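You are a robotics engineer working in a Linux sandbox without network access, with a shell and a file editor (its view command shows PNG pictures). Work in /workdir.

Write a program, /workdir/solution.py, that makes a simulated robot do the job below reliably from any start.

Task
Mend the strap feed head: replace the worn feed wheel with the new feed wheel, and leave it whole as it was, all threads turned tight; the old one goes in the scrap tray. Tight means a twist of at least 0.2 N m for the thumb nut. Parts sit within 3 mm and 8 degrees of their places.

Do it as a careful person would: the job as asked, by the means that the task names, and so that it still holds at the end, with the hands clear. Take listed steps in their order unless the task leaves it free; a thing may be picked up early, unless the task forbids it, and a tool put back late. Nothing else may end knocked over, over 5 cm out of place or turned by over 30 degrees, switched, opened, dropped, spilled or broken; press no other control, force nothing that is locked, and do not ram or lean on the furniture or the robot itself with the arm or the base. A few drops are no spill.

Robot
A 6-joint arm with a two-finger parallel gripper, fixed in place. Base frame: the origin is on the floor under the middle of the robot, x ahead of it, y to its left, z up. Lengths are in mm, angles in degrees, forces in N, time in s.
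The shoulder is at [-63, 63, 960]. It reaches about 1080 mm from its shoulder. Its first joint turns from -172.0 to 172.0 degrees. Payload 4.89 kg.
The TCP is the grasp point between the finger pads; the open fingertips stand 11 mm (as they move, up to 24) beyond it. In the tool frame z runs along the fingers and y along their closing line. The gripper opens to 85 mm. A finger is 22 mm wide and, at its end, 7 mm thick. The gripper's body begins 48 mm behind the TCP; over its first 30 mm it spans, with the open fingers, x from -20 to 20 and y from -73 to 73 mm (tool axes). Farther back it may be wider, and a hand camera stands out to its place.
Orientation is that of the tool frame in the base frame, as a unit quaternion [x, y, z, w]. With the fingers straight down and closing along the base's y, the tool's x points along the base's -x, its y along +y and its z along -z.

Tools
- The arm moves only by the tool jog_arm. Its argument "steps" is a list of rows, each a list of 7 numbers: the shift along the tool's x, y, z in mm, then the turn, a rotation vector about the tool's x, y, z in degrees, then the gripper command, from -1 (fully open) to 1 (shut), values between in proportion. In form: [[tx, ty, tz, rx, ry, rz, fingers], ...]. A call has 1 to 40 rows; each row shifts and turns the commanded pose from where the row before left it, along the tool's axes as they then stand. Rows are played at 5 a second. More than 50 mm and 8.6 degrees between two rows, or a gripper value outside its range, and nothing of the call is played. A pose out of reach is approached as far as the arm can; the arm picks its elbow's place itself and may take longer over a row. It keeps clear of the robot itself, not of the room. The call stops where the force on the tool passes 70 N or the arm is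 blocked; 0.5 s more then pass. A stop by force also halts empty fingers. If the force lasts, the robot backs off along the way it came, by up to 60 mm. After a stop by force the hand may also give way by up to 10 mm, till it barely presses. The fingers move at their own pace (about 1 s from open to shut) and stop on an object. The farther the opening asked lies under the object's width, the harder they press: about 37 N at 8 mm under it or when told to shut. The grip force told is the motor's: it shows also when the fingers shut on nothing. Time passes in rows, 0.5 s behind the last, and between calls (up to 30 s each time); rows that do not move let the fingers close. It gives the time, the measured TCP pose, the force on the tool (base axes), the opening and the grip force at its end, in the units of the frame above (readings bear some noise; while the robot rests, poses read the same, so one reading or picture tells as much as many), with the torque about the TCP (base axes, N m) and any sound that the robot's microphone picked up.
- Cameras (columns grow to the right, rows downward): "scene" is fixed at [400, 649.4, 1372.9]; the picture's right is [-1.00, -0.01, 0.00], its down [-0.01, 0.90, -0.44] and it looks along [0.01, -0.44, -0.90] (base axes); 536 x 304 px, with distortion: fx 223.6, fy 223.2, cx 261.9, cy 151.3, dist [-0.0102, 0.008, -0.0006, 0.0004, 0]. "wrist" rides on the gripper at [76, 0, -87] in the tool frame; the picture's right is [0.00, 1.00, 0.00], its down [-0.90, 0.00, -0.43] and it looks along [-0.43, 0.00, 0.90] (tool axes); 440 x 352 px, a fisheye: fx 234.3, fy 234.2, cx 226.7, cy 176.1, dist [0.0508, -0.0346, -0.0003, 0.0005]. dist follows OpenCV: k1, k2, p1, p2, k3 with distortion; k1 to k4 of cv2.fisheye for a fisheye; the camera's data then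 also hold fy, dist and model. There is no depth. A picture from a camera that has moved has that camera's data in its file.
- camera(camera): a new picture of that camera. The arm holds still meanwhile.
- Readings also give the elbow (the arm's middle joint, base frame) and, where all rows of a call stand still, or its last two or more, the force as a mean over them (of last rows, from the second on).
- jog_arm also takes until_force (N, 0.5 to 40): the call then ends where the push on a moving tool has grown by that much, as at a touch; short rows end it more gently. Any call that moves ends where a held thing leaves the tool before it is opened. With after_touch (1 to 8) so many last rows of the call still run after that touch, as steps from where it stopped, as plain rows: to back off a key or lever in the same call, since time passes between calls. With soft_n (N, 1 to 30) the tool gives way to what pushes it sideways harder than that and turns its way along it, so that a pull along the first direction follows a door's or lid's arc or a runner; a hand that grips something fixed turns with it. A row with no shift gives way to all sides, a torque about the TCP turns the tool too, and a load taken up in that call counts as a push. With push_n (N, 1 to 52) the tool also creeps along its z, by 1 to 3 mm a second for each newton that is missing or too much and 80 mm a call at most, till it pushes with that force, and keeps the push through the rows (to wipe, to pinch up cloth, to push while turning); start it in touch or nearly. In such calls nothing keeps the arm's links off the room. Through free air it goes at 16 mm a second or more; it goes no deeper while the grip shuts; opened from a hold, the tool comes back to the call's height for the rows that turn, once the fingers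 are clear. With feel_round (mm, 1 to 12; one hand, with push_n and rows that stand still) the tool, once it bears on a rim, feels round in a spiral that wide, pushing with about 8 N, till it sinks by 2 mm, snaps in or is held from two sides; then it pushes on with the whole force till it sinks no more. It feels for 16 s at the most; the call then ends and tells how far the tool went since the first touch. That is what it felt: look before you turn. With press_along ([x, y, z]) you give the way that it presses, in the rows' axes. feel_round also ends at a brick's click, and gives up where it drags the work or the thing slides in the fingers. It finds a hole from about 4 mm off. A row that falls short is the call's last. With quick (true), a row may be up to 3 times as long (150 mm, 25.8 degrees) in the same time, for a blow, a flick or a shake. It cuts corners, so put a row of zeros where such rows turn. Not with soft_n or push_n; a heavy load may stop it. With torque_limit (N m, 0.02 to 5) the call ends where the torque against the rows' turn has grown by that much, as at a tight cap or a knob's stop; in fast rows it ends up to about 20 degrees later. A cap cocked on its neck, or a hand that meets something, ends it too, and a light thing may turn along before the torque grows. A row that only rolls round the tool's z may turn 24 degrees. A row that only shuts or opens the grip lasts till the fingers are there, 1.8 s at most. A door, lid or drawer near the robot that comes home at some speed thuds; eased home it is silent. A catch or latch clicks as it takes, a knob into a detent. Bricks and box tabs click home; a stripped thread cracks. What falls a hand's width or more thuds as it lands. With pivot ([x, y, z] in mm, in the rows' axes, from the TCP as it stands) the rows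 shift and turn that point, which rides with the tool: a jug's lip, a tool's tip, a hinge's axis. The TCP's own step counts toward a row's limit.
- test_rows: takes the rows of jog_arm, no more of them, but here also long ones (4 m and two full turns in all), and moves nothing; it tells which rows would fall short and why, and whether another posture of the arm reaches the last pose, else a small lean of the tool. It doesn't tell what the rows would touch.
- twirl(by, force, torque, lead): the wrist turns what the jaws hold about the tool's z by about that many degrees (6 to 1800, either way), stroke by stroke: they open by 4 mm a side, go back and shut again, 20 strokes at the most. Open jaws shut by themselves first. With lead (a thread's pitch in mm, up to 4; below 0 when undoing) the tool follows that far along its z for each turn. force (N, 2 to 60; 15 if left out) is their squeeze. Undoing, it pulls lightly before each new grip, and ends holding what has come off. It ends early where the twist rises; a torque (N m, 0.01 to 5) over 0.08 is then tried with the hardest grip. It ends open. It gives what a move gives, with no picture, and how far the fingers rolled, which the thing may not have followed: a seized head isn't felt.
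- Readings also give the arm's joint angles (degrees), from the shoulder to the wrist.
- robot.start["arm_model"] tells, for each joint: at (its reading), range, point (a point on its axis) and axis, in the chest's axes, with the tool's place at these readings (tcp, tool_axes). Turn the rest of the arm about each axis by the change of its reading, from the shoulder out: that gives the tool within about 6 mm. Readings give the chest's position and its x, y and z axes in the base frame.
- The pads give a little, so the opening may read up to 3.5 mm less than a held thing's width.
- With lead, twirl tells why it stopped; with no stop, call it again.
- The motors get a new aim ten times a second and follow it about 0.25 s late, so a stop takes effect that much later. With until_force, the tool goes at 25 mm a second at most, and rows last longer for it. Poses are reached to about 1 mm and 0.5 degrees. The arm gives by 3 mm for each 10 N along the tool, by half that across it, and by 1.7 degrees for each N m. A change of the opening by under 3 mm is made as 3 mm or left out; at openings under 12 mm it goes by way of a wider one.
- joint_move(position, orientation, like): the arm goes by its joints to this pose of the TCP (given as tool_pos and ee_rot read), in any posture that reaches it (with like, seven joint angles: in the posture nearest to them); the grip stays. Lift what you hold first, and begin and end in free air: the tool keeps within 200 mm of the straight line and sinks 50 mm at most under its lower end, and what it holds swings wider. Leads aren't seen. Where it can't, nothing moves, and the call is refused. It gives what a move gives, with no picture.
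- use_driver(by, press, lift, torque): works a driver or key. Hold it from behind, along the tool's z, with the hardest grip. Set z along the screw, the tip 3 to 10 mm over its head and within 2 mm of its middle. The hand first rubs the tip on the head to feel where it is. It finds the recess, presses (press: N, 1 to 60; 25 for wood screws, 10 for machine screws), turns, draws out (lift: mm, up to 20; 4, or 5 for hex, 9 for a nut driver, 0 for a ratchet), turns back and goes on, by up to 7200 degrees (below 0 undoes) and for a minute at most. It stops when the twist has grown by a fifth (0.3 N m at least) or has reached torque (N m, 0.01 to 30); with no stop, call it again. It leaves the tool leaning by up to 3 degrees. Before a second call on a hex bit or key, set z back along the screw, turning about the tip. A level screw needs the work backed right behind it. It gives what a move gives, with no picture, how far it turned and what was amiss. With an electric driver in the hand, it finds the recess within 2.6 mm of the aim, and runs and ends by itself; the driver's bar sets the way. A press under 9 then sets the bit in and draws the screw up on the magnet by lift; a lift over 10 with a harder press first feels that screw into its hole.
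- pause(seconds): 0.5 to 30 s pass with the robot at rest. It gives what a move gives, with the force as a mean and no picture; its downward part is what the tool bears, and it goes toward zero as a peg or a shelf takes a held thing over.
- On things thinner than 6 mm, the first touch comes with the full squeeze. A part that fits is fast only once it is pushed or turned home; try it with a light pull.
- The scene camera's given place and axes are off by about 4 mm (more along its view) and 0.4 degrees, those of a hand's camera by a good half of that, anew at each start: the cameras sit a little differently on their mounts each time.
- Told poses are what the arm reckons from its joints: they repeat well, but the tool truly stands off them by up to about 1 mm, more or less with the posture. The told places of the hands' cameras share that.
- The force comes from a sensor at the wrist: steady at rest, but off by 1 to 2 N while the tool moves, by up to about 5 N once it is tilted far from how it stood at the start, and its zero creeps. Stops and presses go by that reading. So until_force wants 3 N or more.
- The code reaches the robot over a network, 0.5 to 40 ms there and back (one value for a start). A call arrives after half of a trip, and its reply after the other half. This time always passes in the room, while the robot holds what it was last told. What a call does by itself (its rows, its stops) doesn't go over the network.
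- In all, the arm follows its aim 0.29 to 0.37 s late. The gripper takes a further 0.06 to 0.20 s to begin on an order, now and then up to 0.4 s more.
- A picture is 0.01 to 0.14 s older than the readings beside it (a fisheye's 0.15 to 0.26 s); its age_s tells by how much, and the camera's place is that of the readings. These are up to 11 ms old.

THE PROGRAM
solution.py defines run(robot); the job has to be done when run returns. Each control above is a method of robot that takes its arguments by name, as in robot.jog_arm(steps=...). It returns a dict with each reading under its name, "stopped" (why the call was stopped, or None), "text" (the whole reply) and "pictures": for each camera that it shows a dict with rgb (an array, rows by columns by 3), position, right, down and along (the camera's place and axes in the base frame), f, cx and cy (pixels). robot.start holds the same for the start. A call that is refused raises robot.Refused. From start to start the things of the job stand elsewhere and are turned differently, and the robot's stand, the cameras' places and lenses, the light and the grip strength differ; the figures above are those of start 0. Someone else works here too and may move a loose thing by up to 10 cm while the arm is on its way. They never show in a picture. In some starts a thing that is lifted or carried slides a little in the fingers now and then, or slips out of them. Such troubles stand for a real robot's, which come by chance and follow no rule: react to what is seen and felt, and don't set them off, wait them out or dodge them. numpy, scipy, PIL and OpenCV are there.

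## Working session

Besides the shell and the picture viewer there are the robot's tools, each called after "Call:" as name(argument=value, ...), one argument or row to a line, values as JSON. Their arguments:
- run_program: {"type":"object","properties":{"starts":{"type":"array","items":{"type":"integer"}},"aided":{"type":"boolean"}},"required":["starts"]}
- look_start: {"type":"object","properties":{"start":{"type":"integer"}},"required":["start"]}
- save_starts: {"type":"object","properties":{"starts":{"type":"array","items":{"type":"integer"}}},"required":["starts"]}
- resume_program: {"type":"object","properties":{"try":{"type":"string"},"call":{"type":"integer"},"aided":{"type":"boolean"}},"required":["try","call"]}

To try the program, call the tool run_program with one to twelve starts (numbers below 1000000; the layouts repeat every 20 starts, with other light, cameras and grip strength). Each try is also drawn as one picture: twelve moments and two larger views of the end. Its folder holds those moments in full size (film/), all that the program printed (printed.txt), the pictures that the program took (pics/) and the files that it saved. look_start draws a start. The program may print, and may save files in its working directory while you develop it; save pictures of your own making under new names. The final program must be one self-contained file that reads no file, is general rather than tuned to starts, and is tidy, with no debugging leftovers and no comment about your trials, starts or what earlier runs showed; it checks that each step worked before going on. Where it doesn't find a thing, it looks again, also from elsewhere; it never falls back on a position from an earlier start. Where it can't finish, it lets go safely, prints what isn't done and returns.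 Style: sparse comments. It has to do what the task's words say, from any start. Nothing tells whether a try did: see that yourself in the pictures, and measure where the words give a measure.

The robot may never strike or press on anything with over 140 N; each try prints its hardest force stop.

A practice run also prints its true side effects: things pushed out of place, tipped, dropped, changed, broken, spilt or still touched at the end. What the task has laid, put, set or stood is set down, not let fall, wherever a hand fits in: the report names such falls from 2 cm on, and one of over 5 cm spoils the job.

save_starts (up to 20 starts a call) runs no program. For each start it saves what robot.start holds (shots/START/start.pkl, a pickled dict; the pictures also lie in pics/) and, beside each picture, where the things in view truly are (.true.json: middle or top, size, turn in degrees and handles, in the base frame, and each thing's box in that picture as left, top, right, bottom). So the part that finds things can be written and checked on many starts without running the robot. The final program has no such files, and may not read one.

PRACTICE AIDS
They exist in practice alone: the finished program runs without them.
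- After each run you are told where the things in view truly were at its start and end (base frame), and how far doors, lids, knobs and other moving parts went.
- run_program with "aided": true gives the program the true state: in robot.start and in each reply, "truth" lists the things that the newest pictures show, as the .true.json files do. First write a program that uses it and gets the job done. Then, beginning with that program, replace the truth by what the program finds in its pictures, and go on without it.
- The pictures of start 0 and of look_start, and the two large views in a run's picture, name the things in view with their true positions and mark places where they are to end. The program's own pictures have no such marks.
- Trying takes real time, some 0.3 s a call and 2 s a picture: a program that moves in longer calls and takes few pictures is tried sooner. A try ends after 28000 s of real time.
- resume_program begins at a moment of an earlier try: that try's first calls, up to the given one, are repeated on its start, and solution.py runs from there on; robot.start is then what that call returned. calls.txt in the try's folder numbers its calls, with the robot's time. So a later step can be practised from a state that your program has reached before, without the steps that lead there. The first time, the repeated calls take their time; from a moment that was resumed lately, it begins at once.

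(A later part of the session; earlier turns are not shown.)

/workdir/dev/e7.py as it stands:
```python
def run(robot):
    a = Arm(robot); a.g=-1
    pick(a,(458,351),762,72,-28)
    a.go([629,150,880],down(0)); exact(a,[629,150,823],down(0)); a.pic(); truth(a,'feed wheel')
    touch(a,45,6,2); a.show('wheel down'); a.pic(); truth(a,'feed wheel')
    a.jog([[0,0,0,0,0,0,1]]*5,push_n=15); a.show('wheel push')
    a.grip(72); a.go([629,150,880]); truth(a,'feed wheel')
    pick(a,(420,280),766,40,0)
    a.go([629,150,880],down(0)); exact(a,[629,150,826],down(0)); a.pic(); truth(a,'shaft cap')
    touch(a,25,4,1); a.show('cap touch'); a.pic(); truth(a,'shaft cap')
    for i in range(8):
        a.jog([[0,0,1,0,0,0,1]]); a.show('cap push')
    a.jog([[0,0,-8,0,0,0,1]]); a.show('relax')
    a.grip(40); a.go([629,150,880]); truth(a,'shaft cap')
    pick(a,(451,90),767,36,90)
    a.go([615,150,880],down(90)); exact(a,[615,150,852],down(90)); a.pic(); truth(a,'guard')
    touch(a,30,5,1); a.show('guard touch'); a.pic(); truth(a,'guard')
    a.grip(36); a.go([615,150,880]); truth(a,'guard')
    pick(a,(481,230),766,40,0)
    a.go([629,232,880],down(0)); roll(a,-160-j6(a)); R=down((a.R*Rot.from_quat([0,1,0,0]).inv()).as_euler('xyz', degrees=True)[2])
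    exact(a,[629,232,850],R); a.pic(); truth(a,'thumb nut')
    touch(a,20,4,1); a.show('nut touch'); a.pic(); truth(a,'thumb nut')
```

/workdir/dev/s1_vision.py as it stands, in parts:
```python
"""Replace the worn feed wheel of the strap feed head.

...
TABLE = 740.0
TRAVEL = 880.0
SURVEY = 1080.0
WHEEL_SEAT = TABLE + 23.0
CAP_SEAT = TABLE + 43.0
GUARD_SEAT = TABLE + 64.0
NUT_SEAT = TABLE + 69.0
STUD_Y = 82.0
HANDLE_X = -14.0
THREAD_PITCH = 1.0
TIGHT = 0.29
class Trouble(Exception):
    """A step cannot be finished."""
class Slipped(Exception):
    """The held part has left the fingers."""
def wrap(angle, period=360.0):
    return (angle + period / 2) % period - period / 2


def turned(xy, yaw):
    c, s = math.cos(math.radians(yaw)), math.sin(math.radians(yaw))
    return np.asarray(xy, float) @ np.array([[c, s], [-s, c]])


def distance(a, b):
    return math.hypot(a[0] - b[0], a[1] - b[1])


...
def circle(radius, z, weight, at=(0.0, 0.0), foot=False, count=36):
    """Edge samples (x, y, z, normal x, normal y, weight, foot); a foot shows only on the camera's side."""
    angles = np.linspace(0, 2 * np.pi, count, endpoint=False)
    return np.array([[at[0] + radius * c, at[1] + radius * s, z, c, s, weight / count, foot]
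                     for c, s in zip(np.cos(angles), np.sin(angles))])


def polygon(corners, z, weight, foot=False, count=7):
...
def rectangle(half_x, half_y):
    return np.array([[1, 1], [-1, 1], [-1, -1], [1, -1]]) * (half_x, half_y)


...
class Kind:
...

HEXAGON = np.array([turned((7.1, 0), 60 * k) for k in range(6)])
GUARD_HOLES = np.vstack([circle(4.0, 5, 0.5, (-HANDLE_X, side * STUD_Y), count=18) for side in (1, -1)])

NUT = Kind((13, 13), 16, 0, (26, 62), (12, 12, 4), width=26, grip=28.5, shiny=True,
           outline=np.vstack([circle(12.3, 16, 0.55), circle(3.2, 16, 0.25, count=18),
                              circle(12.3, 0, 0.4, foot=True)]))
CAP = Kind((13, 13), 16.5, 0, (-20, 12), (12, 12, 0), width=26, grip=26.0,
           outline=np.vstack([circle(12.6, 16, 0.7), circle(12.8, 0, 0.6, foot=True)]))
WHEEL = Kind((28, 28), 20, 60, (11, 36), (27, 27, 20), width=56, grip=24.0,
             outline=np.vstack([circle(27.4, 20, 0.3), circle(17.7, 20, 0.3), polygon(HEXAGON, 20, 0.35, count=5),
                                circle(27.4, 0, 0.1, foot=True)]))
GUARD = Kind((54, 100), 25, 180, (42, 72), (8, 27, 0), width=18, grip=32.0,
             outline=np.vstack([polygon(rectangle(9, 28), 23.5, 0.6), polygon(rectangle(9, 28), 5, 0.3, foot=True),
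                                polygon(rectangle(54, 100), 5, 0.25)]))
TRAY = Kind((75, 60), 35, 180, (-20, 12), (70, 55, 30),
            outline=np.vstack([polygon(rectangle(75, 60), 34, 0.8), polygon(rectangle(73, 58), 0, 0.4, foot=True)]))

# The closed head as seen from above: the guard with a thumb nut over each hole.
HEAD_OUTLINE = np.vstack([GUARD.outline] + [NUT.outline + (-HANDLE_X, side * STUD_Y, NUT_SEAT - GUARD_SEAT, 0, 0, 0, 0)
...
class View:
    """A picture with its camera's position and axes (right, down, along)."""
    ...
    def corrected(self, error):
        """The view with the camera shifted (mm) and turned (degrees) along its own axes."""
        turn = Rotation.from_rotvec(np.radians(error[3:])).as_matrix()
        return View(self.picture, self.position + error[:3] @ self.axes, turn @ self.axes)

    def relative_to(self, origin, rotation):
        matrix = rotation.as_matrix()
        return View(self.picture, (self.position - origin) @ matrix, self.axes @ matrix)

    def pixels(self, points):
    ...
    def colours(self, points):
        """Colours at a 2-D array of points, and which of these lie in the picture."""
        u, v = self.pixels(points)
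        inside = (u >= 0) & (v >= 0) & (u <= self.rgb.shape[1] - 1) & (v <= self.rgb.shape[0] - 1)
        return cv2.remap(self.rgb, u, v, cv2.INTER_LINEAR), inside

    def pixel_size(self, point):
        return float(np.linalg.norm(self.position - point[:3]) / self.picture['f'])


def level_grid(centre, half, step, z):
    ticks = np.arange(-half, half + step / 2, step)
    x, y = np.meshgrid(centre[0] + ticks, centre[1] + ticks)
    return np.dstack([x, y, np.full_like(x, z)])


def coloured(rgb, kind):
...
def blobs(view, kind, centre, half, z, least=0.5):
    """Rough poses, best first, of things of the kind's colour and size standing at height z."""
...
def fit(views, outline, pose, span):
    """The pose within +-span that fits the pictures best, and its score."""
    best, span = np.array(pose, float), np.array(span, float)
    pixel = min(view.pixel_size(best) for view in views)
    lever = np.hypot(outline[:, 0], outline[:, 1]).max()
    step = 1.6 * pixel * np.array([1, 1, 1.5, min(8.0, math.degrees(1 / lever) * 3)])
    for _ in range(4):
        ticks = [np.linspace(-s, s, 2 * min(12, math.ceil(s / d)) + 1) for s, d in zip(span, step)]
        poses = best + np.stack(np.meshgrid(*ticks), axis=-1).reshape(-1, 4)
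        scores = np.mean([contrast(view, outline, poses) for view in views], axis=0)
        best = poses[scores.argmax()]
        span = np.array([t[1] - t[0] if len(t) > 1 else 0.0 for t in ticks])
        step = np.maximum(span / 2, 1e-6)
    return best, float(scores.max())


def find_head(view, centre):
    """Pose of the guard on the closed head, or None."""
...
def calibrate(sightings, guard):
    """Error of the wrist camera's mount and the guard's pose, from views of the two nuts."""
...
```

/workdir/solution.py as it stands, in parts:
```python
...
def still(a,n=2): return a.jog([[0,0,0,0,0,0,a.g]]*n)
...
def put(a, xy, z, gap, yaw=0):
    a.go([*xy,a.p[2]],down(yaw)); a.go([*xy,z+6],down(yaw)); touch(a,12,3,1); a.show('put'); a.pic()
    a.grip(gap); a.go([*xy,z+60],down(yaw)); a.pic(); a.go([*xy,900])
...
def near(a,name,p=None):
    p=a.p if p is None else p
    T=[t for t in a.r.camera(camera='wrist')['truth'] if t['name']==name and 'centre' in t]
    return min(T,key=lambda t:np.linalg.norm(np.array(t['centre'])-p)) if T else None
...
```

View /workdir/dev/a.png

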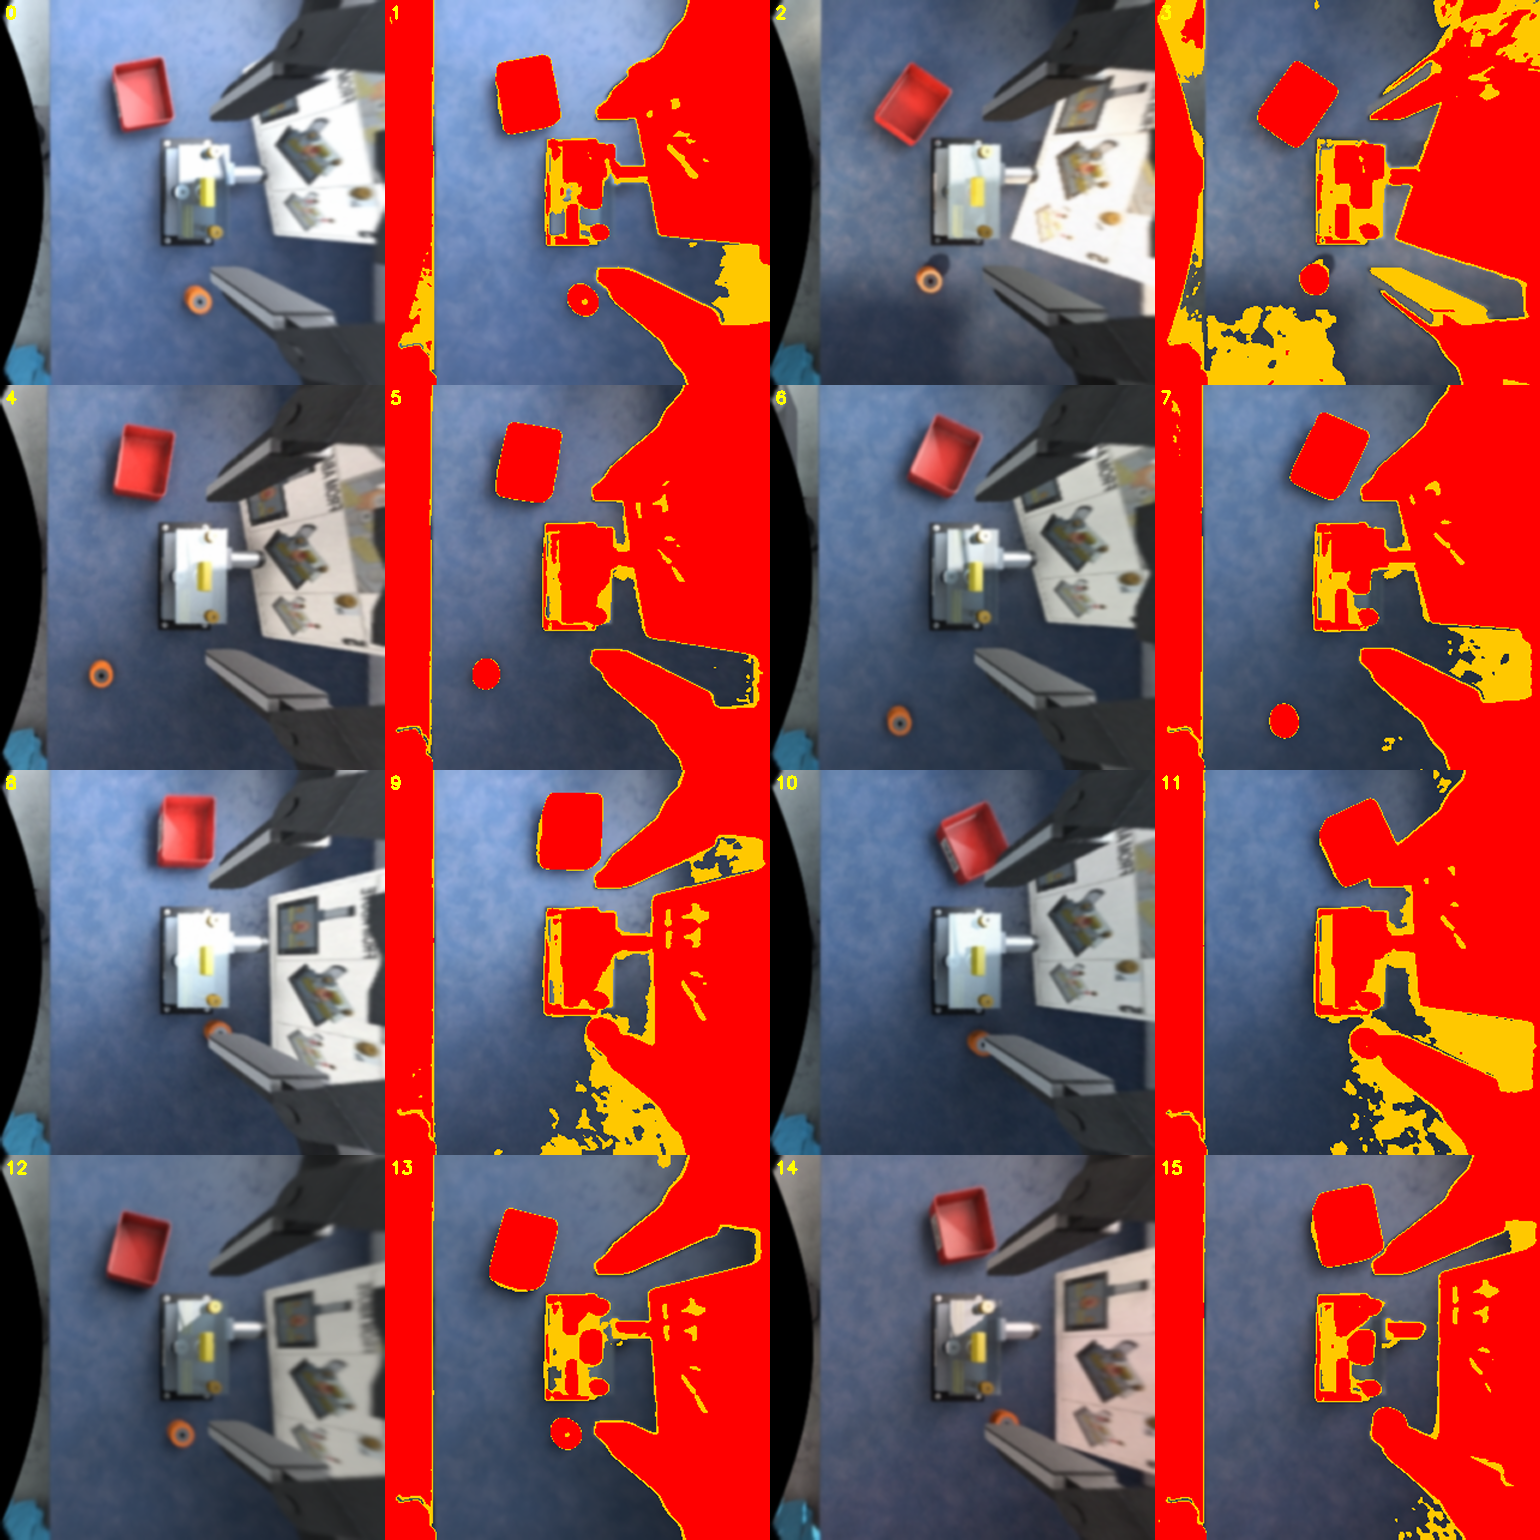

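```bash
cd /workdir; python3 - <<'E'
s=open('dev/s1_vision.py').read()
s=s.replace("""outline=np.vstack([circle(12.3, 16, 0.55), circle(3.2, 16, 0.25, count=18),
                              circle(12.3, 0, 0.4, foot=True)]))""","""outline=np.vstack([circle(12.6, 15.3, 0.45), circle(3.3, 15.3, 0.4, count=24),
                              circle(12.6, 0, 0.3, foot=True)]))""")
s=s.replace("NUT = Kind((13, 13), 16, 0,","NUT = Kind((13, 13), 15.3, 0,")
s=s.replace("circle(27.4, 20, 0.3), circle(17.7, 20, 0.3), polygon(HEXAGON, 20, 0.35, count=5),\n                                circle(27.4, 0, 0.1, foot=True)","circle(27.7, 20, 0.25), circle(18, 20.4, 0.3), polygon(HEXAGON, 20.4, 0.4, count=5),\n                                circle(27.7, 0, 0.1, foot=True)")
s=s.replace("turned((7.1, 0), 60 * k)","turned((7.2, 0), 60 * k)")
s=s.replace("polygon(rectangle(54, 100), 5, 0.25)]))","polygon(rectangle(54, 100), 5, 0.25), GUARD_HOLES * (1, 1, 1, 1, 1, 0.3, 1)]))")
open('dev/s1_vision.py','w').write(s)
E
cat > dev/s2_arm.py <<'E'


# ---------------------------------------------------------------- arm

DOWN = Rotation.from_quat([0, 1, 0, 0])
GIVE = np.array([0.15, 0.15, 0.3])  # mm for each N along the tool's axes
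OPEN = 85.0


def bearing(xy):
    """Heading of the arm's plane, and the distance in it, with the tool over this point."""
    x, y = xy[0] - 60.0, xy[1]
    radius = math.sqrt(max(x * x + y * y - 134.0 ** 2, 1.0))
    return math.degrees(math.atan2(y, x) - math.atan2(134.0, radius)), radius


def lean_needed(position):
    """Degrees by which the tool has to point outwards to reach the position."""
    radius = bearing(position)[1]
    for lean in range(50):
        c, s = math.cos(math.radians(lean)), math.sin(math.radians(lean))
        if math.hypot(radius - 242 * s - 100 * c, position[2] - 960 + 242 * c - 100 * s) < 803:
            return float(lean)
    raise Trouble('a place is out of reach')


def orientation(yaw, tilt):
    return Rotation.from_rotvec(np.radians(tilt)) * Rotation.from_rotvec([0, 0, math.radians(yaw)]) * DOWN


class Arm:
    """Moves the tool in the base frame. The rows are relative, so it keeps track of the commanded pose."""

    def __init__(self, robot):
        self.robot, self.reading = robot, robot.start
        self.asked_gap = min(self.gap, OPEN)
        self.held_width = None
        self.camera_error = np.zeros(6)
        self.resync()

    @property
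    def position(self):
        return np.array(self.reading['tool_pos'], float)

    @property
    def rotation(self):
        return Rotation.from_quat(self.reading['ee_rot'])

    @property
    def force(self):
        return np.array(self.reading['ft_force'], float)

    @property
    def twist(self):
        return self.reading['moment'][2]

    @property
    def gap(self):
        return self.reading['finger_gap']

    @property
    def spin(self):
        return self.reading['joint angles'][-1]

    def resync(self):
        self.aim_rotation = self.rotation
        self.aim = self.position - self.rotation.apply(GIVE * self.rotation.inv().apply(self.force))
        self.samples = 1

    def attitude(self, rotation=None):
        """Yaw, unwrapped by the wrist's joint, and tilt from the vertical as a rotation vector."""
        rotation = self.aim_rotation if rotation is None else rotation
        axis = np.cross([0, 0, -1], rotation.apply([0, 0, 1]))
        tilt = np.degrees(axis / np.sinc(math.asin(min(np.linalg.norm(axis), 1.0)) / math.pi))
        yaw = math.degrees((rotation * DOWN.inv() * Rotation.identity()).as_quat()[2] * 0 + 0)
        level = Rotation.from_rotvec(np.radians(-tilt)) * rotation * DOWN.inv()
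        rough = self.reading['joint angles'][0] - self.spin
        return rough + wrap(math.degrees(level.as_rotvec()[2]) - rough), tilt

    def jog(self, rows, gaps=None, **options):
        """Plays rows of (shift, turn); true if the call was stopped."""
        gaps = [self.asked_gap] * len(rows) if gaps is None else gaps
        for first in range(0, len(rows), 40):
            steps = [[*map(float, row), float(np.clip(1 - 2 * gap / OPEN, -1, 1))]
                     for row, gap in zip(rows[first:first + 40], gaps[first:])]
            self.reading = self.robot.jog_arm(steps=steps, **options)
            self.asked_gap = gaps[first + len(steps) - 1]
            for step in steps:
                self.aim = self.aim + self.aim_rotation.apply(step[:3])
                self.aim_rotation = self.aim_rotation * Rotation.from_rotvec(np.radians(step[3:6]))
            stopped = bool(self.reading['stopped']) or 'out of reach' in self.reading['text']
            if stopped or {'push_n', 'pivot'} & set(options) or np.linalg.norm(self.aim - self.position) > 8:
                self.resync()
            if self.held_width and self.gap < self.held_width - 6:
                self.held_width = None
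                raise Slipped()
            if stopped:
                return True
        return False

    def rest(self, rows=2):
        self.jog([np.zeros(6)] * rows)

    def set_gap(self, gap):
        self.jog([np.zeros(6)], [gap])

    def path(self, position, yaw, lean, stride):
        """Rows to the pose; the wrist's last joint stays within its range."""
        position = np.array(position, float)
        heading = bearing(position)[0]
        yaw_now, tilt_now = self.attitude()
        yaw = yaw_now if yaw is None else heading - np.clip(wrap(heading - yaw), -172, 172)
        lean = lean_needed(position) if lean is None else lean
        tilt = np.array([*turned((0, -lean), heading), 0])
        count = max(1, math.ceil(np.linalg.norm(position - self.aim) / stride),
                    math.ceil(np.linalg.norm(tilt - tilt_now) / 4))
        start_yaw = yaw - np.clip(yaw - yaw_now, -7 * count, 7 * count)
        rows = rolls(yaw_now - start_yaw) if abs(start_yaw - yaw_now) > 1e-6 else []
        turns = [orientation(start_yaw + t * (yaw - start_yaw), tilt_now + t * (tilt - tilt_now))
                 for t in np.linspace(0, 1, count + 1)]
        return rows + [np.r_[a.inv().apply((position - self.aim) / count), np.degrees((a.inv() * b).as_rotvec())]
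                       for a, b in zip(turns, turns[1:])]

    def move(self, position, yaw=None, lean=None, gap=None, exact=False):
        """Through free air; at the end the arm stands still."""
        for _ in range(3):
            rows = self.path(position, yaw, lean, 25 if self.held_width else 40) + [np.zeros(6)]
            if self.jog(rows, None if gap is None else [gap] * len(rows)):
                raise Trouble('the arm was stopped on its way: %s' % self.reading['stopped'])
            self.samples = min(self.samples + 1, 4)
            self.aim = self.aim + (self.position - self.aim) / self.samples
            self.aim_rotation = self.aim_rotation * Rotation.from_rotvec(
                (self.aim_rotation.inv() * self.rotation).as_rotvec() / self.samples)
            if not exact or np.linalg.norm(self.position - position) < 0.9:
                return

    def feel(self, position, force, stride=2.0, yaw=None, lean=0.0):
        """Moves until the push has grown by force; true if it touched."""
        return self.jog(self.path(position, yaw, lean, stride), until_force=force)

    def lower(self, z, force, stride=2.0):
        return self.feel([*self.aim[:2], z], force, stride)

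    def rise(self, z=TRAVEL):
        if self.aim[2] < z - 1:
            lean = np.linalg.norm(self.attitude()[1])
            target = [*self.aim[:2], z]
            self.move(target, lean=max(lean if lean > 2 else 0.0, lean_needed(target)))

    def look(self):
        return View(self.robot.camera(camera='wrist')['pictures']['wrist']).corrected(self.camera_error)


def rolls(angle, sink=0.0, most=24.0):
    """Rows that roll the tool clockwise (seen from above) and lower it."""
    count = max(1, math.ceil(abs(angle) / most))
    return [np.array([0, 0, sink, 0, 0, angle]) / count] * count
E
sed -i '/as_quat()\[2\] \* 0/d' dev/s2_arm.py
cat > dev/s3_job.py <<'E'


# ---------------------------------------------------------------- the job

# Boxes (x, y, half x, half y, top over the table) of the fixed head in its own frame.
HEAD_BOXES = [(-15, 0, 66, 134, 10), (-15, 0, 58, 112, 46), (95, -40, 58, 32, 55),
              (0, STUD_Y, 9, 9, 86), (0, -STUD_Y, 9, 9, 86)]


@dataclass(eq=False)
class Part:
    name: str
    kind: Kind
    pose: np.ndarray = None
    mounted: bool = False


def box_distance(points, pose, half):
    beyond = abs(turned(points[..., :2] - pose[:2], -pose[3])) - half
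    return np.linalg.norm(np.maximum(beyond, 0), axis=-1) + np.minimum(beyond.max(axis=-1), 0)


def hand_points(gap):
    """Points on the fingers, the body and the camera in the hand's frame (z up)."""
    sides = [(x, y) for x in (-1, 0, 1) for y in (-1, 1)]
    return np.array([(11 * x, (gap / 2 + 7) * y, -22) for x, y in sides]
                    + [(12 * x, (gap / 2 + 16) * y, 8) for x, y in sides]
                    + [(20 * x, 73 * y, 40) for x, y in sides]
                    + [(x, y, 60) for x in (-50, -75, -105) for y in (-25, 25)], float)


class Job:
    def __init__(self, robot):
        self.arm = Arm(robot)
        self.nuts = [Part('thumb nut', NUT, mounted=True), Part('thumb nut', NUT, mounted=True)]
        self.guard = Part('guard', GUARD, mounted=True)
        self.cap = Part('shaft cap', CAP, mounted=True)
        self.worn = Part('worn feed wheel', WHEEL, mounted=True)
        self.wheel = Part('new feed wheel', WHEEL)
        self.tray = Part('scrap tray', TRAY)
        self.parts = [*self.nuts, self.guard, self.cap, self.worn, self.wheel, self.tray]
        self.head = None
        self.held, self.hold = None, None
        self.guard_spot = None
        self.table, self.table_colour = None, None

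    def on_head(self, x, y, z):
        return np.array([*(self.head[:2] + turned((x, y), self.head[3])), z, self.head[3]])

    def stud(self, index):
        return self.on_head(0, (STUD_Y, -STUD_Y)[index], NUT_SEAT)

    # ------------------------------------------------------------ finding things

    def view_from(self, xy, z, yaw=None, gap=OPEN):
        """A picture from over a point, with the hand's camera on the robot's side unless a yaw is given."""
        heading, radius = bearing(xy)
        xy = np.array(xy[:2]) + turned((np.clip(radius, 380, 780 if z > TRAVEL else 900) - radius, 0), heading)
        self.arm.rise(min(z, TRAVEL))
        self.arm.move([*xy, z], heading if yaw is None else yaw, gap=None if self.held else gap)
        return self.arm.look()

    def find_the_head(self):
        hints = [blob for picture in self.arm.robot.start['pictures'].values()
                 for blob in blobs(View(picture), GUARD, (0, 0), 1000, GUARD_SEAT, 0.4)
                 if 400 < bearing(blob[0])[1] < 900]
        hints.sort(key=lambda hint: -sum(score for pose, score in hints if distance(pose, hint[0]) < 60))
        sweep = [turned((680, 0), angle) for angle in sorted(
            range(-90, 91, 30), key=lambda angle: abs(angle - bearing(self.arm.position)[0]))]
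        visited = []
        self.arm.rise(SURVEY)
        for place in [pose[:2] for pose, _ in hints] + sweep:
            if any(distance(place, other) < 150 for other in visited):
                continue
            visited.append(place)
            heading, radius = bearing(place)
            self.swing_to(place + turned((min(radius, 740) - radius, 0), heading))
            pose = find_head(self.arm.look(), place)
            if pose is not None:
                self.set_head(pose)
                return
        raise Trouble('the feed head was not found')

    def swing_to(self, xy):
        """At survey height round the robot's own column."""
        (start, radius), end = bearing(self.arm.position), bearing(xy)[0]
        for heading in np.linspace(start, end, 2 + int(abs(end - start) // 60))[1:-1]:
            self.arm.move([*turned((max(radius, 550), 134), heading), SURVEY], heading)
        self.arm.move([*xy, SURVEY], end, gap=OPEN)

    def set_head(self, guard):
        self.guard.pose = guard
        self.head = np.array([*(guard[:2] + turned((-HANDLE_X, 0), guard[3])), TABLE, wrap(guard[3])])
        self.cap.pose, self.worn.pose = self.on_head(0, 0, CAP_SEAT), self.on_head(0, 0, WHEEL_SEAT)
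        for index, nut in enumerate(self.nuts):
            nut.pose = self.stud(index)

    def survey(self):
        """Maps the free table in front of the head and finds the new wheel and the tray."""
        view = self.view_from(self.on_head(-140, 0, 0), SURVEY, self.head[3])
        grid = level_grid((0, 0), 420, 4, TABLE)
        front = (abs(grid[..., 0] + 170) < 80) & (abs(grid[..., 1]) < 250)
        within = (grid[..., 0] > -330) & (grid[..., 0] < 40)
        grid[..., :2] = self.head[:2] + turned(grid[..., :2], self.head[3])
        rgb, inside = view.colours(grid)
        self.table_colour = np.median(rgb[front & inside], axis=0)
        clear = np.uint8(self.bare(cv2.GaussianBlur(rgb, (0, 0), 1)) & inside & within)
        self.table = grid, 4 * cv2.distanceTransform(np.pad(clear, 1), cv2.DIST_L2, 5)[1:-1, 1:-1]
        for part in (self.tray, self.wheel):
            part.pose = self.spot(view, part, self.head, 520, [TABLE])
            if part.pose is None:
                self.search(part, self.head)
        self.guard_spot = self.free_spot(self.guard)

    def bare(self, rgb):
        red, green, blue = np.moveaxis(np.log((rgb + 0.02) / (self.table_colour + 0.02)), -1, 0)
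        return np.sqrt((red - green) ** 2 + (blue - green) ** 2 + (green / 4) ** 2) < 0.28

    def measure_head(self):
        """Views of the nuts from several sides give both the head's pose and the camera's mounting error."""
        stations = [(0, 900, 0), (STUD_Y, 850, -90), (STUD_Y, 850, 90), (0, 900, 90),
                    (-STUD_Y, 850, 90), (-STUD_Y, 850, -90), (0, 900, -90)]
        self.arm.move(self.on_head(-20, 0, 960)[:3], self.head[3], gap=OPEN)
        views = []
        for y, z, yaw in stations:
            self.arm.move(self.on_head(0, y, z)[:3], self.head[3] + yaw)
            views.append(self.arm.look())
        for span in (9, 2.5):
            sightings = []
            for view in views:
                for index, side in enumerate((1, -1)):
                    column, row = view.pixels(self.stud(index)[:3] + (0, 0, NUT.height))
                    if 25 < column < 415 and 25 < row < 225:
                        sightings.append((view, side, fit([view], NUT.outline, self.stud(index), (span, span, 0, 0))[0]))
            error, guard, miss = calibrate(sightings, self.guard.pose)
            self.arm.camera_error += error
            views = [view.corrected(error) for view in views]
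            self.set_head(guard)
        if miss > 2:
            raise Trouble('the thumb nuts could not be measured')

    def spot(self, view, part, near, reach, levels):
        """The part's pose in this picture, or None."""
        kind, found = part.kind, []
        others = [other for other in self.parts if other not in (part, self.held) and other.pose is not None
                  and other.kind.hues[0] < kind.hues[1] and kind.hues[0] < other.kind.hues[1]]
        for z in levels:
            for pose, match in blobs(view, kind, near, reach, z):
                if any(self.explains(other, view, pose + (0, 0, kind.height, 0), kind) for other in others):
                    continue
                slack = 5 + 3 * view.pixel_size(pose)
                for flip in (0, 180) if kind is GUARD else (0,):
                    span = (slack, slack, 0, {0: 0, 60: 30, 180: 10}[kind.symmetry])
                    fitted, score = fit([view], kind.outline, pose + (0, 0, 0, flip), span)
                    found.append((score * match - distance(fitted, near) / 4000, score, fitted))
        found = [entry for entry in found if entry[1] > 0.25]
        return max(found, key=lambda entry: entry[0])[2] if found else None

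    @staticmethod
    def explains(other, view, point, kind):
        """Whether the ray to the point meets the coloured top of another part."""
        if other.kind is TRAY and kind is not CAP:
            return False
        top = other.pose[2] + 0.75 * other.kind.height
        ray = point[:3] - view.position
        hit = view.position + ray * (top - view.position[2]) / ray[2]
        return box_distance(hit, other.pose, np.array(other.kind.patch[:2])) < 2

    def search(self, part, near):
        """Looks for a part from higher up, farther and farther from where it was."""
        centre = np.array(near[:2])
        ring = [self.on_head(x, y, 0)[:2] for x, y in ((-120, 0), (0, 280), (0, -280), (-200, 280), (-200, -280), (90, 0))]
        for xy, z in [(centre, 980)] + [(xy, SURVEY) for xy in sorted(ring, key=lambda xy: distance(xy, centre))]:
            pose = self.spot(self.view_from(xy, z), part, centre, 520, [TABLE])
            if pose is not None:
                part.pose = pose
                return
        raise Trouble('the %s was not found' % part.name)

    def locate(self, part):
        """Finds a loose part from just over it."""
        for _ in range(4):
            last = part.pose
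            yaw = self.grasp_yaw(part) if part.kind is GUARD else None
            view = self.view_from(last, TRAVEL, yaw, part.kind.width + 28)
            pose = self.spot(view, part, last, 150, [TABLE])
            if pose is None:
                self.search(part, last)
                continue
            part.pose = pose
            if distance(pose, last) < 40:
                return view
        raise Trouble('the %s could not be located' % part.name)

    # ------------------------------------------------------------ room on the table

    def obstacles(self, part):
        """(pose, half size, top) of everything but the part."""
        boxes = [(self.on_head(x, y, 0), (half_x, half_y), TABLE + top) for x, y, half_x, half_y, top in HEAD_BOXES]
        return boxes + [(other.pose, other.kind.half, other.pose[2] + (5 if other.kind is GUARD else other.kind.height))
                        for other in self.parts if other is not part and other.pose is not None]

    def free_spot(self, part):
        """A pose on the bare table, near the part, with room for the fingers around it."""
        grid, room = self.table
        boxes = [(pose, half) for pose, half, _ in self.obstacles(part)]
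        if part is not self.guard and self.guard.mounted:
            boxes.append((self.guard_spot, GUARD.half))
        for pose, half in boxes:
            room = np.minimum(room, box_distance(grid, pose, np.array(half)))
        radius = np.hypot(grid[..., 0], grid[..., 1])
        room = np.float32(np.where((radius > 380) & (radius < 880), room, 0))
        choices = []
        for turn in (0, 30, -30, 60, -60, 90) if part.kind is GUARD else (0,):
            if part.kind is GUARD:
                cells = level_grid((0, 0), 120, 4, 0)
                margin = cv2.erode(room, np.uint8(box_distance(cells, (0, 0, 0, turn), np.array(GUARD.half)) <= 0))
            else:
                margin = room - part.kind.half[0] - 14
            cost = (np.linalg.norm(grid[..., :2] - part.pose[:2], axis=-1) + abs(turn)
                    - 6 * np.minimum(margin, 32) + 1e4 * (margin < 8))
            best = np.unravel_index(cost.argmin(), cost.shape)
            choices.append((cost[best], np.array([*grid[best], self.head[3] + turn])))
        cost, pose = min(choices, key=lambda choice: choice[0])
        if cost > 5e3:
            raise Trouble('there is no room for the %s' % part.name)
        return pose

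    def grasp_yaw(self, part, view=None):
        """The tool's yaw that suits the part and leaves the hand most room."""
        kind, pose = part.kind, part.pose
        heading = bearing(pose)[0]
        if kind is GUARD:
            yaws = pose[3] + np.array([-90.0, 90.0])
        elif kind is WHEEL and part is self.wheel:
            yaws = pose[3] + np.arange(0, 360, 60.0)
        else:
            yaws = heading + np.arange(0, 360, 15.0)
        costs = []
        for yaw in yaws:
            points = hand_points(self.grasp_gap(kind))
            points = np.c_[turned(points[:, :2], yaw), points[:, 2]] + pose[:3] + (0, 0, kind.grip)
            room = min(box_distance(points[points[:, 2] < top + 4], other, np.array(half)).min(initial=20)
                       for other, half, top in self.obstacles(part))
            cost = abs(wrap(yaw - heading)) / 20 - room + 100 * (abs(wrap(yaw - heading)) > 165)
            if view is not None and kind is not GUARD:
                cost -= 12 * self.bare(view.colours(np.c_[points[:12, :2], np.full(12, TABLE)][None])[0]).mean()
            costs.append(cost)
        return yaws[np.argmin(costs)]

    @staticmethod
    def grasp_gap(kind):
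        return kind.width + 20

    # ------------------------------------------------------------ taking and putting down

    def shut_on(self, part):
        """Closes the fingers; true if the part's width is between them."""
        width = part.kind.width
        self.arm.set_gap(width - 14 if part.kind is WHEEL else 0)
        if not width - 5 < self.arm.gap < width + 2.5:
            self.arm.set_gap(self.grasp_gap(part.kind))
            return False
        self.held, self.arm.held_width = part, width
        self.hold = np.array([0, 0, -part.kind.grip, part.pose[3] - self.arm.attitude()[0]])
        return True

    def let_go(self, room=16):
        part, self.held, self.arm.held_width = self.held, None, None
        self.arm.set_gap(part.kind.width + room)

    def held_pose(self):
        yaw = self.arm.attitude(self.arm.rotation)[0]
        return np.array([*(self.arm.position[:2] + turned(self.hold[:2], yaw)),
                         self.arm.position[2] + self.hold[2], yaw + self.hold[3]])

    def look_at_held(self):
        """Measures where the part sits between the fingers; returns how far that has changed."""
        kind, before = self.held.kind, self.hold
        view = self.arm.look().relative_to(self.arm.position, self.arm.rotation * DOWN.inv())
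        self.hold, score = fit([view], kind.outline, before * (1, 0, 1, 1), (12, 2, 0, {0: 0, 60: 30, 180: 4}[kind.symmetry]))
        return distance(self.hold, before)

    def tool_pose(self, pose, yaw):
        """TCP position that brings the held part to the pose, at the given yaw of the tool."""
        return np.array([*(pose[:2] - turned(self.hold[:2], yaw)), pose[2] - self.hold[2]])

    def carry_over(self, pose, yaw):
        self.arm.rise()
        self.arm.move([*self.tool_pose(pose, yaw)[:2], TRAVEL], yaw)

    def pick_up(self, part):
        """Takes a loose part, upright in the fingers, and lifts it."""
        arm, kind = self.arm, part.kind
        for _ in range(6):
            view = self.locate(part)
            lean = lean_needed(part.pose[:3] + (0, 0, 60))
            yaw = bearing(part.pose)[0] if lean else self.grasp_yaw(part, view)
            offset = np.array([*turned((-12 * math.tan(math.radians(lean)), 0), yaw), kind.grip + 0.1 * lean])
            arm.move(part.pose[:3] + offset + (0, 0, 75), yaw, gap=self.grasp_gap(kind))
            arm.move(part.pose[:3] + offset + (0, 0, 38), yaw, lean)
            pose = self.spot(arm.look(), part, part.pose, 40, [part.pose[2]])
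            if pose is None or distance(pose, part.pose) > 5:
                continue
            if kind.symmetry:
                change = wrap(pose[3] - part.pose[3], kind.symmetry)
                if abs(change) > 10:
                    continue
                pose[3], yaw = part.pose[3] + change, yaw + change * (not lean)
            part.pose = pose
            arm.move(pose[:3] + offset + (0, 0, 32), yaw, lean, exact=True)
            if arm.feel(pose[:3] + offset, 6, 4, yaw, lean) or not self.shut_on(part):
                continue
            if not lean:
                arm.rise(arm.aim[2] + 15)
                self.look_at_held()
                return
            self.bring_closer(part, offset, lean)
        raise Trouble('the %s could not be picked up' % part.name)

    def bring_closer(self, part, offset, lean):
        """Sets a part that was taken with a leaning hand down where the hand can stand upright."""
        arm, spot = self.arm, self.free_spot(part)
        arm.rise()
        yaw = bearing(spot)[0]
        tool = spot[:3] + (*turned(offset[:2], yaw - bearing(part.pose)[0]), offset[2])
        arm.move([*tool[:2], TRAVEL], yaw, lean)
        arm.move(tool + (0, 0, 12), yaw, lean)
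        arm.feel(tool - (0, 0, 6), 4, 1.5, yaw, lean)
        part.pose = spot
        self.let_go()
        arm.move(arm.aim + (0, 0, 40), lean=lean)

    def set_down(self, pose, yaw):
        """Lowers the held part to the pose and lets go; false, still holding, if it meets something sooner."""
        arm, part = self.arm, self.held
        self.carry_over(pose, yaw)
        target = self.tool_pose(pose, yaw)
        arm.move(target + (0, 0, 42), yaw)
        if arm.lower(target[2] + 6, 6, 4) and self.held_pose()[2] > pose[2] + 9:
            return False
        arm.lower(target[2] - 8, 4, 1.2)
        part.pose = np.array([*self.held_pose()[:2], pose[2], self.held_pose()[3]])
        self.let_go()
        arm.rise()
        return True

    def park(self):
        part = self.held
        for _ in range(4):
            spot = self.free_spot(part)
            if self.set_down(spot, spot[3] - self.hold[3] if part.kind is GUARD else bearing(spot)[0]):
                return
            grid, room = self.table
            self.table = grid, np.minimum(room, np.linalg.norm(grid[..., :2] - spot[:2], axis=-1) - 30)
        raise Trouble('the %s could not be put down' % part.name)

    def with_part(self, part, take, put):
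        """Takes a part and puts it where it belongs; fetches it again if it slips out on the way."""
        for _ in range(5):
            try:
                if part.mounted:
                    take()
                else:
                    self.pick_up(part)
                if put() is not False:
                    return
            except Slipped:
                print('the %s slipped out of the fingers' % part.name)
                part.pose = np.array([*self.held_pose()[:2], TABLE, self.held_pose()[3]])
                self.let_go(20)
        raise Trouble('the %s could not be put in its place' % part.name)

    # ------------------------------------------------------------ taking apart

    def grip_mounted(self, part, pose, yaw, gap):
        arm = self.arm
        target = pose[:3] + (0, 0, part.kind.grip)
        arm.rise()
        arm.move([*target[:2], TRAVEL], yaw, gap=gap)
        arm.move(target + (0, 0, 24), yaw, exact=True)
        if arm.lower(target[2], 8, 4) or not self.shut_on(part):
            raise Trouble('the %s could not be gripped' % part.name)

    def comes_away(self, pull=3.5):
        """Pulls lightly: a part that is still held fast pulls back."""
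        arm = self.arm
        before = arm.force[2] + (arm.aim[2] - arm.position[2]) / GIVE[2]
        arm.jog([(0, 0, -pull, 0, 0, 0)] + [np.zeros(6)] * 2)
        return arm.force[2] > -4.0

    def regrip_nut(self, nut, z, spin):
        """Opens, rolls the wrist round to the given joint angle and closes on the nut again."""
        arm = self.arm
        arm.held_width = None
        arm.set_gap(NUT.width + 9)
        arm.move([*nut.pose[:2], z + NUT.grip], bearing(nut.pose)[0] - spin)
        idle_twist = arm.twist
        if not self.shut_on(nut):
            raise Trouble('a thumb nut was lost from its stud')
        return idle_twist

    def unscrew(self, nut):
        arm, z = self.arm, NUT_SEAT
        self.grip_mounted(nut, nut.pose, bearing(nut.pose)[0] - 165, NUT.width + 14)
        arm.jog(rolls(-15, most=3))
        for _ in range(14):
            angle = -165 - arm.spin
            arm.jog(rolls(angle, angle / 360 * THREAD_PITCH))
            z -= angle / 360 * THREAD_PITCH
            if self.comes_away():
                nut.mounted = False
                if arm.feel(arm.aim + (0, 0, 12), 7, 3):
                    nut.mounted = True
                else:
                    self.look_at_held()
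                    return
            self.regrip_nut(nut, min(z, NUT_SEAT + 7), 165)
        raise Trouble('a thumb nut did not come off')

    def lift_off(self, part, yaw, gap, force):
        """Grips a part on the head and draws it straight up."""
        self.grip_mounted(part, part.pose, yaw, gap)
        if part.kind is not GUARD:
            self.arm.move([*self.arm.position[:2], self.arm.aim[2]])
        if self.arm.feel(self.arm.aim + (0, 0, 40), force, 3):
            raise Trouble('the %s does not come off' % part.name)
        part.mounted = False
        self.look_at_held()

    def guard_yaw(self):
        heading = bearing(self.head)[0]
        return min(self.head[3] + 90, self.head[3] - 90, key=lambda yaw: abs(wrap(yaw - heading)))

    def scrap(self):
        """Sets the held wheel down in the tray."""
        arm, tray = self.arm, self.tray
        for _ in range(5):
            last = tray.pose
            heading = bearing(last)[0]
            view = self.view_from(last[:2] + turned((75, 0), heading), TRAVEL + 50)
            pose = self.spot(view, tray, last, 200, [TABLE])
            if pose is None:
                self.search(tray, last)
                continue
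            tray.pose = pose
            if distance(pose, last) > 40:
                continue
            floor = np.array([*pose[:2], TABLE + 4, 0])
            yaw = heading + wrap(pose[3] + 90 - heading, 180)
            self.carry_over(floor, yaw)
            arm.move(self.tool_pose(floor, yaw) + (0, 0, 45), yaw)
            if self.in_tray(arm.look(), floor) and self.set_down(floor, yaw):
                return self.in_tray(arm.look(), self.worn.pose)
        raise Trouble('the worn wheel could not be put in the tray')

    @staticmethod
    def in_tray(view, pose):
        """Whether the tray's colour shows round a wheel at this place, on the side that the hand leaves free."""
        ring = circle(42, 4, 1)[:, :3] + pose[:3]
        rgb, inside = view.colours(ring[None])
        facing = (ring[:, :2] - pose[:2]) @ (view.position[:2] - pose[:2]) > 0
        return bool(coloured(rgb, TRAY)[0, facing].mean() > 0.6)

    # ------------------------------------------------------------ putting together

    def line_up(self, seat, above, yaw=None):
        """Brings the held part over its seat, measured afresh in the fingers."""
        for height in (TRAVEL, None):
            tool_yaw = seat[3] - self.hold[3] if yaw is None else yaw
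            if self.held.kind is WHEEL:
                tool_yaw = seat[3] + wrap(tool_yaw - seat[3], WHEEL.symmetry)
            if height:
                self.carry_over(seat, tool_yaw)
            self.arm.move(self.tool_pose(seat, tool_yaw) + (0, 0, above), tool_yaw, exact=not height)
            if height:
                self.look_at_held()

    def sinks_to(self, z, force=5):
        """Lowers the held part until it touches; true if its underside got down to z."""
        self.arm.lower(z - 6 - self.hold[2], force, 1.5)
        return self.held_pose()[2] < z

    def feel_in(self, z):
        self.arm.jog([np.zeros(6)] * 2, push_n=8, feel_round=4)
        return self.held_pose()[2] < z or self.sinks_to(z)

    def fit_wheel(self):
        arm, seat = self.arm, self.on_head(0, 0, WHEEL_SEAT)
        for _ in range(3):
            self.line_up(seat, 42)
            home = self.sinks_to(WHEEL_SEAT + 2.5)
            if not home and self.held_pose()[2] > CAP_SEAT + 5:
                self.feel_in(CAP_SEAT + 3)
            for turn in (8, -16, 8):
                home = home or self.held_pose()[2] < WHEEL_SEAT + 2.5
                if not home and self.held_pose()[2] < CAP_SEAT + 5:
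                    arm.jog(rolls(turn, most=1), push_n=5)
                    home = self.sinks_to(WHEEL_SEAT + 2.5)
            if home:
                return self.leave_mounted(seat, 12)
        self.park()
        return False

    def fit_cap(self):
        arm, seat = self.arm, self.on_head(0, 0, CAP_SEAT)
        for _ in range(3):
            self.line_up(seat, 22, self.head[3])
            if self.sinks_to(CAP_SEAT + 4.5, 4) or self.feel_in(CAP_SEAT + 4.5):
                arm.lower(arm.aim[2] - 12, 20, 0.8)
                if 'snap' in arm.reading['text'] or self.held_pose()[2] < CAP_SEAT + 1:
                    return self.leave_mounted(seat, 16)
        self.park()
        return False

    def fit_guard(self):
        seat = self.on_head(HANDLE_X, 0, GUARD_SEAT)
        for _ in range(3):
            self.line_up(seat, 26)
            if self.sinks_to(GUARD_SEAT + 3) or self.feel_in(GUARD_SEAT + 3):
                return self.leave_mounted(seat, 18)
        self.park()
        return False

    def leave_mounted(self, seat, room):
        self.held.pose, self.held.mounted = seat, True
        self.let_go(room)
        self.arm.rise()

    def start_thread(self, seat):
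        """Sets the held nut on its stud and turns it until it resists a pull."""
        arm = self.arm
        self.line_up(seat, 20, bearing(seat)[0] + 165)
        if not (self.sinks_to(NUT_SEAT + 9.5, 4) or self.feel_in(NUT_SEAT + 9.5)):
            return False
        pivot = [-float(self.hold[0]), float(self.hold[1]), 0.0]
        for _ in range(2):
            arm.jog([(0, 0, (3 - arm.force[2]) * GIVE[2], 0, 0, 0)])
            arm.jog(rolls(160, 160 / 360 * THREAD_PITCH, most=8), pivot=pivot, torque_limit=0.15)
            arm.jog([(0, 0, -max(arm.force[2], 0) * GIVE[2], 0, 0, 0)])
            if not self.comes_away():
                return True
            self.sinks_to(NUT_SEAT + 9.5, 4)
        return False

    def screw_on(self, nut, seat):
        arm = self.arm
        if not any(self.start_thread(seat) for _ in range(3)):
            self.park()
            return False
        nut.pose, nut.mounted = seat, True
        z = NUT_SEAT + 6
        for _ in range(12):
            self.regrip_nut(nut, max(z, NUT_SEAT), -165)
            stopped = arm.jog(rolls(330, 330 / 360 * THREAD_PITCH), torque_limit=0.12)
            z -= (arm.spin + 165) / 360 * THREAD_PITCH
            if stopped and self.tighten(nut, max(z, NUT_SEAT)):
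                return self.leave_mounted(seat, 12)
        raise Trouble('a thumb nut did not get tight')

    def tighten(self, nut, z):
        """Turns on in small steps until the twist is well over what counts as tight."""
        arm, twists = self.arm, []
        idle = self.regrip_nut(nut, z, 0)
        for _ in range(25):
            arm.jog(rolls(2) + [np.zeros(6)])
            twists.append(arm.twist - idle)
            if min(twists[-2:]) > TIGHT - 0.04 and twists[-1] > TIGHT:
                return True
        return np.mean(twists[-8:]) > 0.22

    # ------------------------------------------------------------ the whole

    def steps(self):
        along_studs = lambda: self.head[3]
        yield 'find the feed head', self.find_the_head
        yield 'find the new wheel and the tray', self.survey
        yield 'measure the head', self.measure_head
        for nut in self.nuts:
            yield 'undo a thumb nut', lambda nut=nut: self.with_part(nut, lambda: self.unscrew(nut), self.park)
        yield 'take the guard off', lambda: self.with_part(
            self.guard, lambda: self.lift_off(self.guard, self.guard_yaw(), 38, 20), self.park)
        yield 'pull the shaft cap off', lambda: self.with_part(
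            self.cap, lambda: self.lift_off(self.cap, along_studs(), 42, 35), self.park)
        yield 'put the worn wheel in the tray', lambda: self.with_part(
            self.worn, lambda: self.lift_off(self.worn, along_studs(), 70, 25), self.scrap)
        yield 'fit the new wheel', lambda: self.with_part(self.wheel, None, self.fit_wheel)
        yield 'press the shaft cap on', lambda: self.with_part(self.cap, None, self.fit_cap)
        yield 'put the guard on', lambda: self.with_part(self.guard, None, self.fit_guard)
        for index, nut in enumerate(self.nuts):
            yield 'screw a thumb nut tight', lambda nut=nut, index=index: self.with_part(
                nut, None, lambda: self.screw_on(nut, self.stud(index)))

    def withdraw(self):
        """Puts down whatever is held and takes the hand away."""
        if self.held and not self.held.mounted:
            try:
                self.park()
            except (Trouble, Slipped) as trouble:
                print('while letting go: %s' % trouble)
        if self.held:
            self.let_go()
        self.arm.rise(960)


def run(robot):
    job = Job(robot)
    steps = list(job.steps())
    for index, (name, step) in enumerate(steps):
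        try:
            step()
        except (Trouble, robot.Refused) as trouble:
            print('Stopped: %s. Not done: %s.' % (trouble, '; '.join(name for name, _ in steps[index:])))
            break
    else:
        print('The feed wheel is replaced and the head is closed.')
    job.withdraw()
E
cat > dev/dbg.py <<'E'


# ---- development logging
import json as _json, traceback as _tb, pickle as _pk
np.set_printoptions(suppress=True, linewidth=220, precision=2)
_log = open('log.txt', 'w'); _state = {'n': 0, 'depth': 0}
def _L(*a): print(' ' * _state['depth'], *a, file=_log, flush=True)
def _fmt(v):
    if isinstance(v, Part): return '<%s %s>' % (v.name, v.pose)
    if isinstance(v, View): return '<view>'
    if callable(v): return '<f>'
    return str(v)
def _trace(cls, name):
    f = getattr(cls, name); static = isinstance(cls.__dict__[name], staticmethod)
    def g(*a, **k):
        _L('>', name, *[_fmt(v) for v in (a if static else a[1:])]); _state['depth'] += 1
        try: r = f(*a, **k)
        finally: _state['depth'] -= 1
        _L('<', name, _fmt(r), *([] if static else ['hold', a[0].hold if a[0].held else None, 'at', a[0].held_pose() if a[0].held else None])); return r
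    setattr(cls, name, staticmethod(g) if static else g)
for _n in list(Job.__dict__):
    if callable(getattr(Job, _n)) and not _n.startswith('_') and _n not in _QUIET: _trace(Job, _n)
class _Spy:
    def __init__(s, r): s.r = r; s.start = r.start; s.Refused = r.Refused
    def jog_arm(s, **k):
        _state['n'] += 1; r = s.r.jog_arm(**k); st = np.array(k['steps'])
        extra = [x for x in r['text'].split('\n') if x.split(':')[0] not in ('time_s','tool_pos','ee_rot','ft_force','moment','finger_gap','grasp_force','joint angles','elbow','chest position','chest axes',"joints allow a turn about the tool's z of",'mean force','truth') and not x.startswith('stopped')]
        _L('#%d t%.0f' % (_state['n'], r['time_s']), 'n%d dz%.1f rz%.0f' % (len(st), st[:, 2].sum(), st[:, 5].sum()), {a: b for a, b in k.items() if a != 'steps'} or '', 'p', r['tool_pos'], 'F', r['ft_force'], 'Mz', r['moment'][2], 'gap', r['finger_gap'], round(r['grasp_force']), 'j', round(r['joint angles'][-1]), (r['stopped'] or '')[:70], [x[:150] for x in extra] or '')
        return r
    def camera(s, **k):
        _state['n'] += 1; r = s.r.camera(**k)
        _L('#%d PIC' % _state['n'], '; '.join('%s %s y%s t%s' % (t['name'][:7], t.get('centre') or t.get('top'), t.get('yaw'), t.get('tilt')) for t in r.get('truth') or []))
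        return r
_run = run
_init = Job.__init__
def _init2(self, robot): _init(self, robot); _state['job'] = self
Job.__init__ = _init2
def run(robot):
    try: _run(_Spy(robot))
    except Exception: print(_tb.format_exc()[-900:])
    j = _state['job']; _L('END head', j.head, 'cam', j.arm.camera_error); _pk.dump((j.head, j.arm.camera_error), open('cal.pkl', 'wb')); print('t', j.arm.reading['time_s'], 'calls', _state['n'])
E
cat > dev/build.sh <<'E'
#!/bin/bash
cd /workdir
cat dev/s1_vision.py dev/s2_arm.py dev/s3_job.py > dev/sol.py
if [ "$1" = final ]; then cp dev/sol.py solution.py; else
 (cat dev/sol.py; echo "_QUIET=('on_head','stud','bare','explains','obstacles','grasp_gap','held_pose','tool_pose','steps','guard_yaw','view_from','carry_over','set_head','swing_to','let_go','support','levels')"; cat dev/dbg.py $1) > solution.py; fi
python3 -m py_compile solution.py && wc -l dev/sol.py
E
chmod +x dev/build.sh; dev/build.sh; python3 -m pyflakes dev/sol.py 2>&1 | head
```

```text
1033 dev/sol.py
python3.13: No module named pyflakes
```

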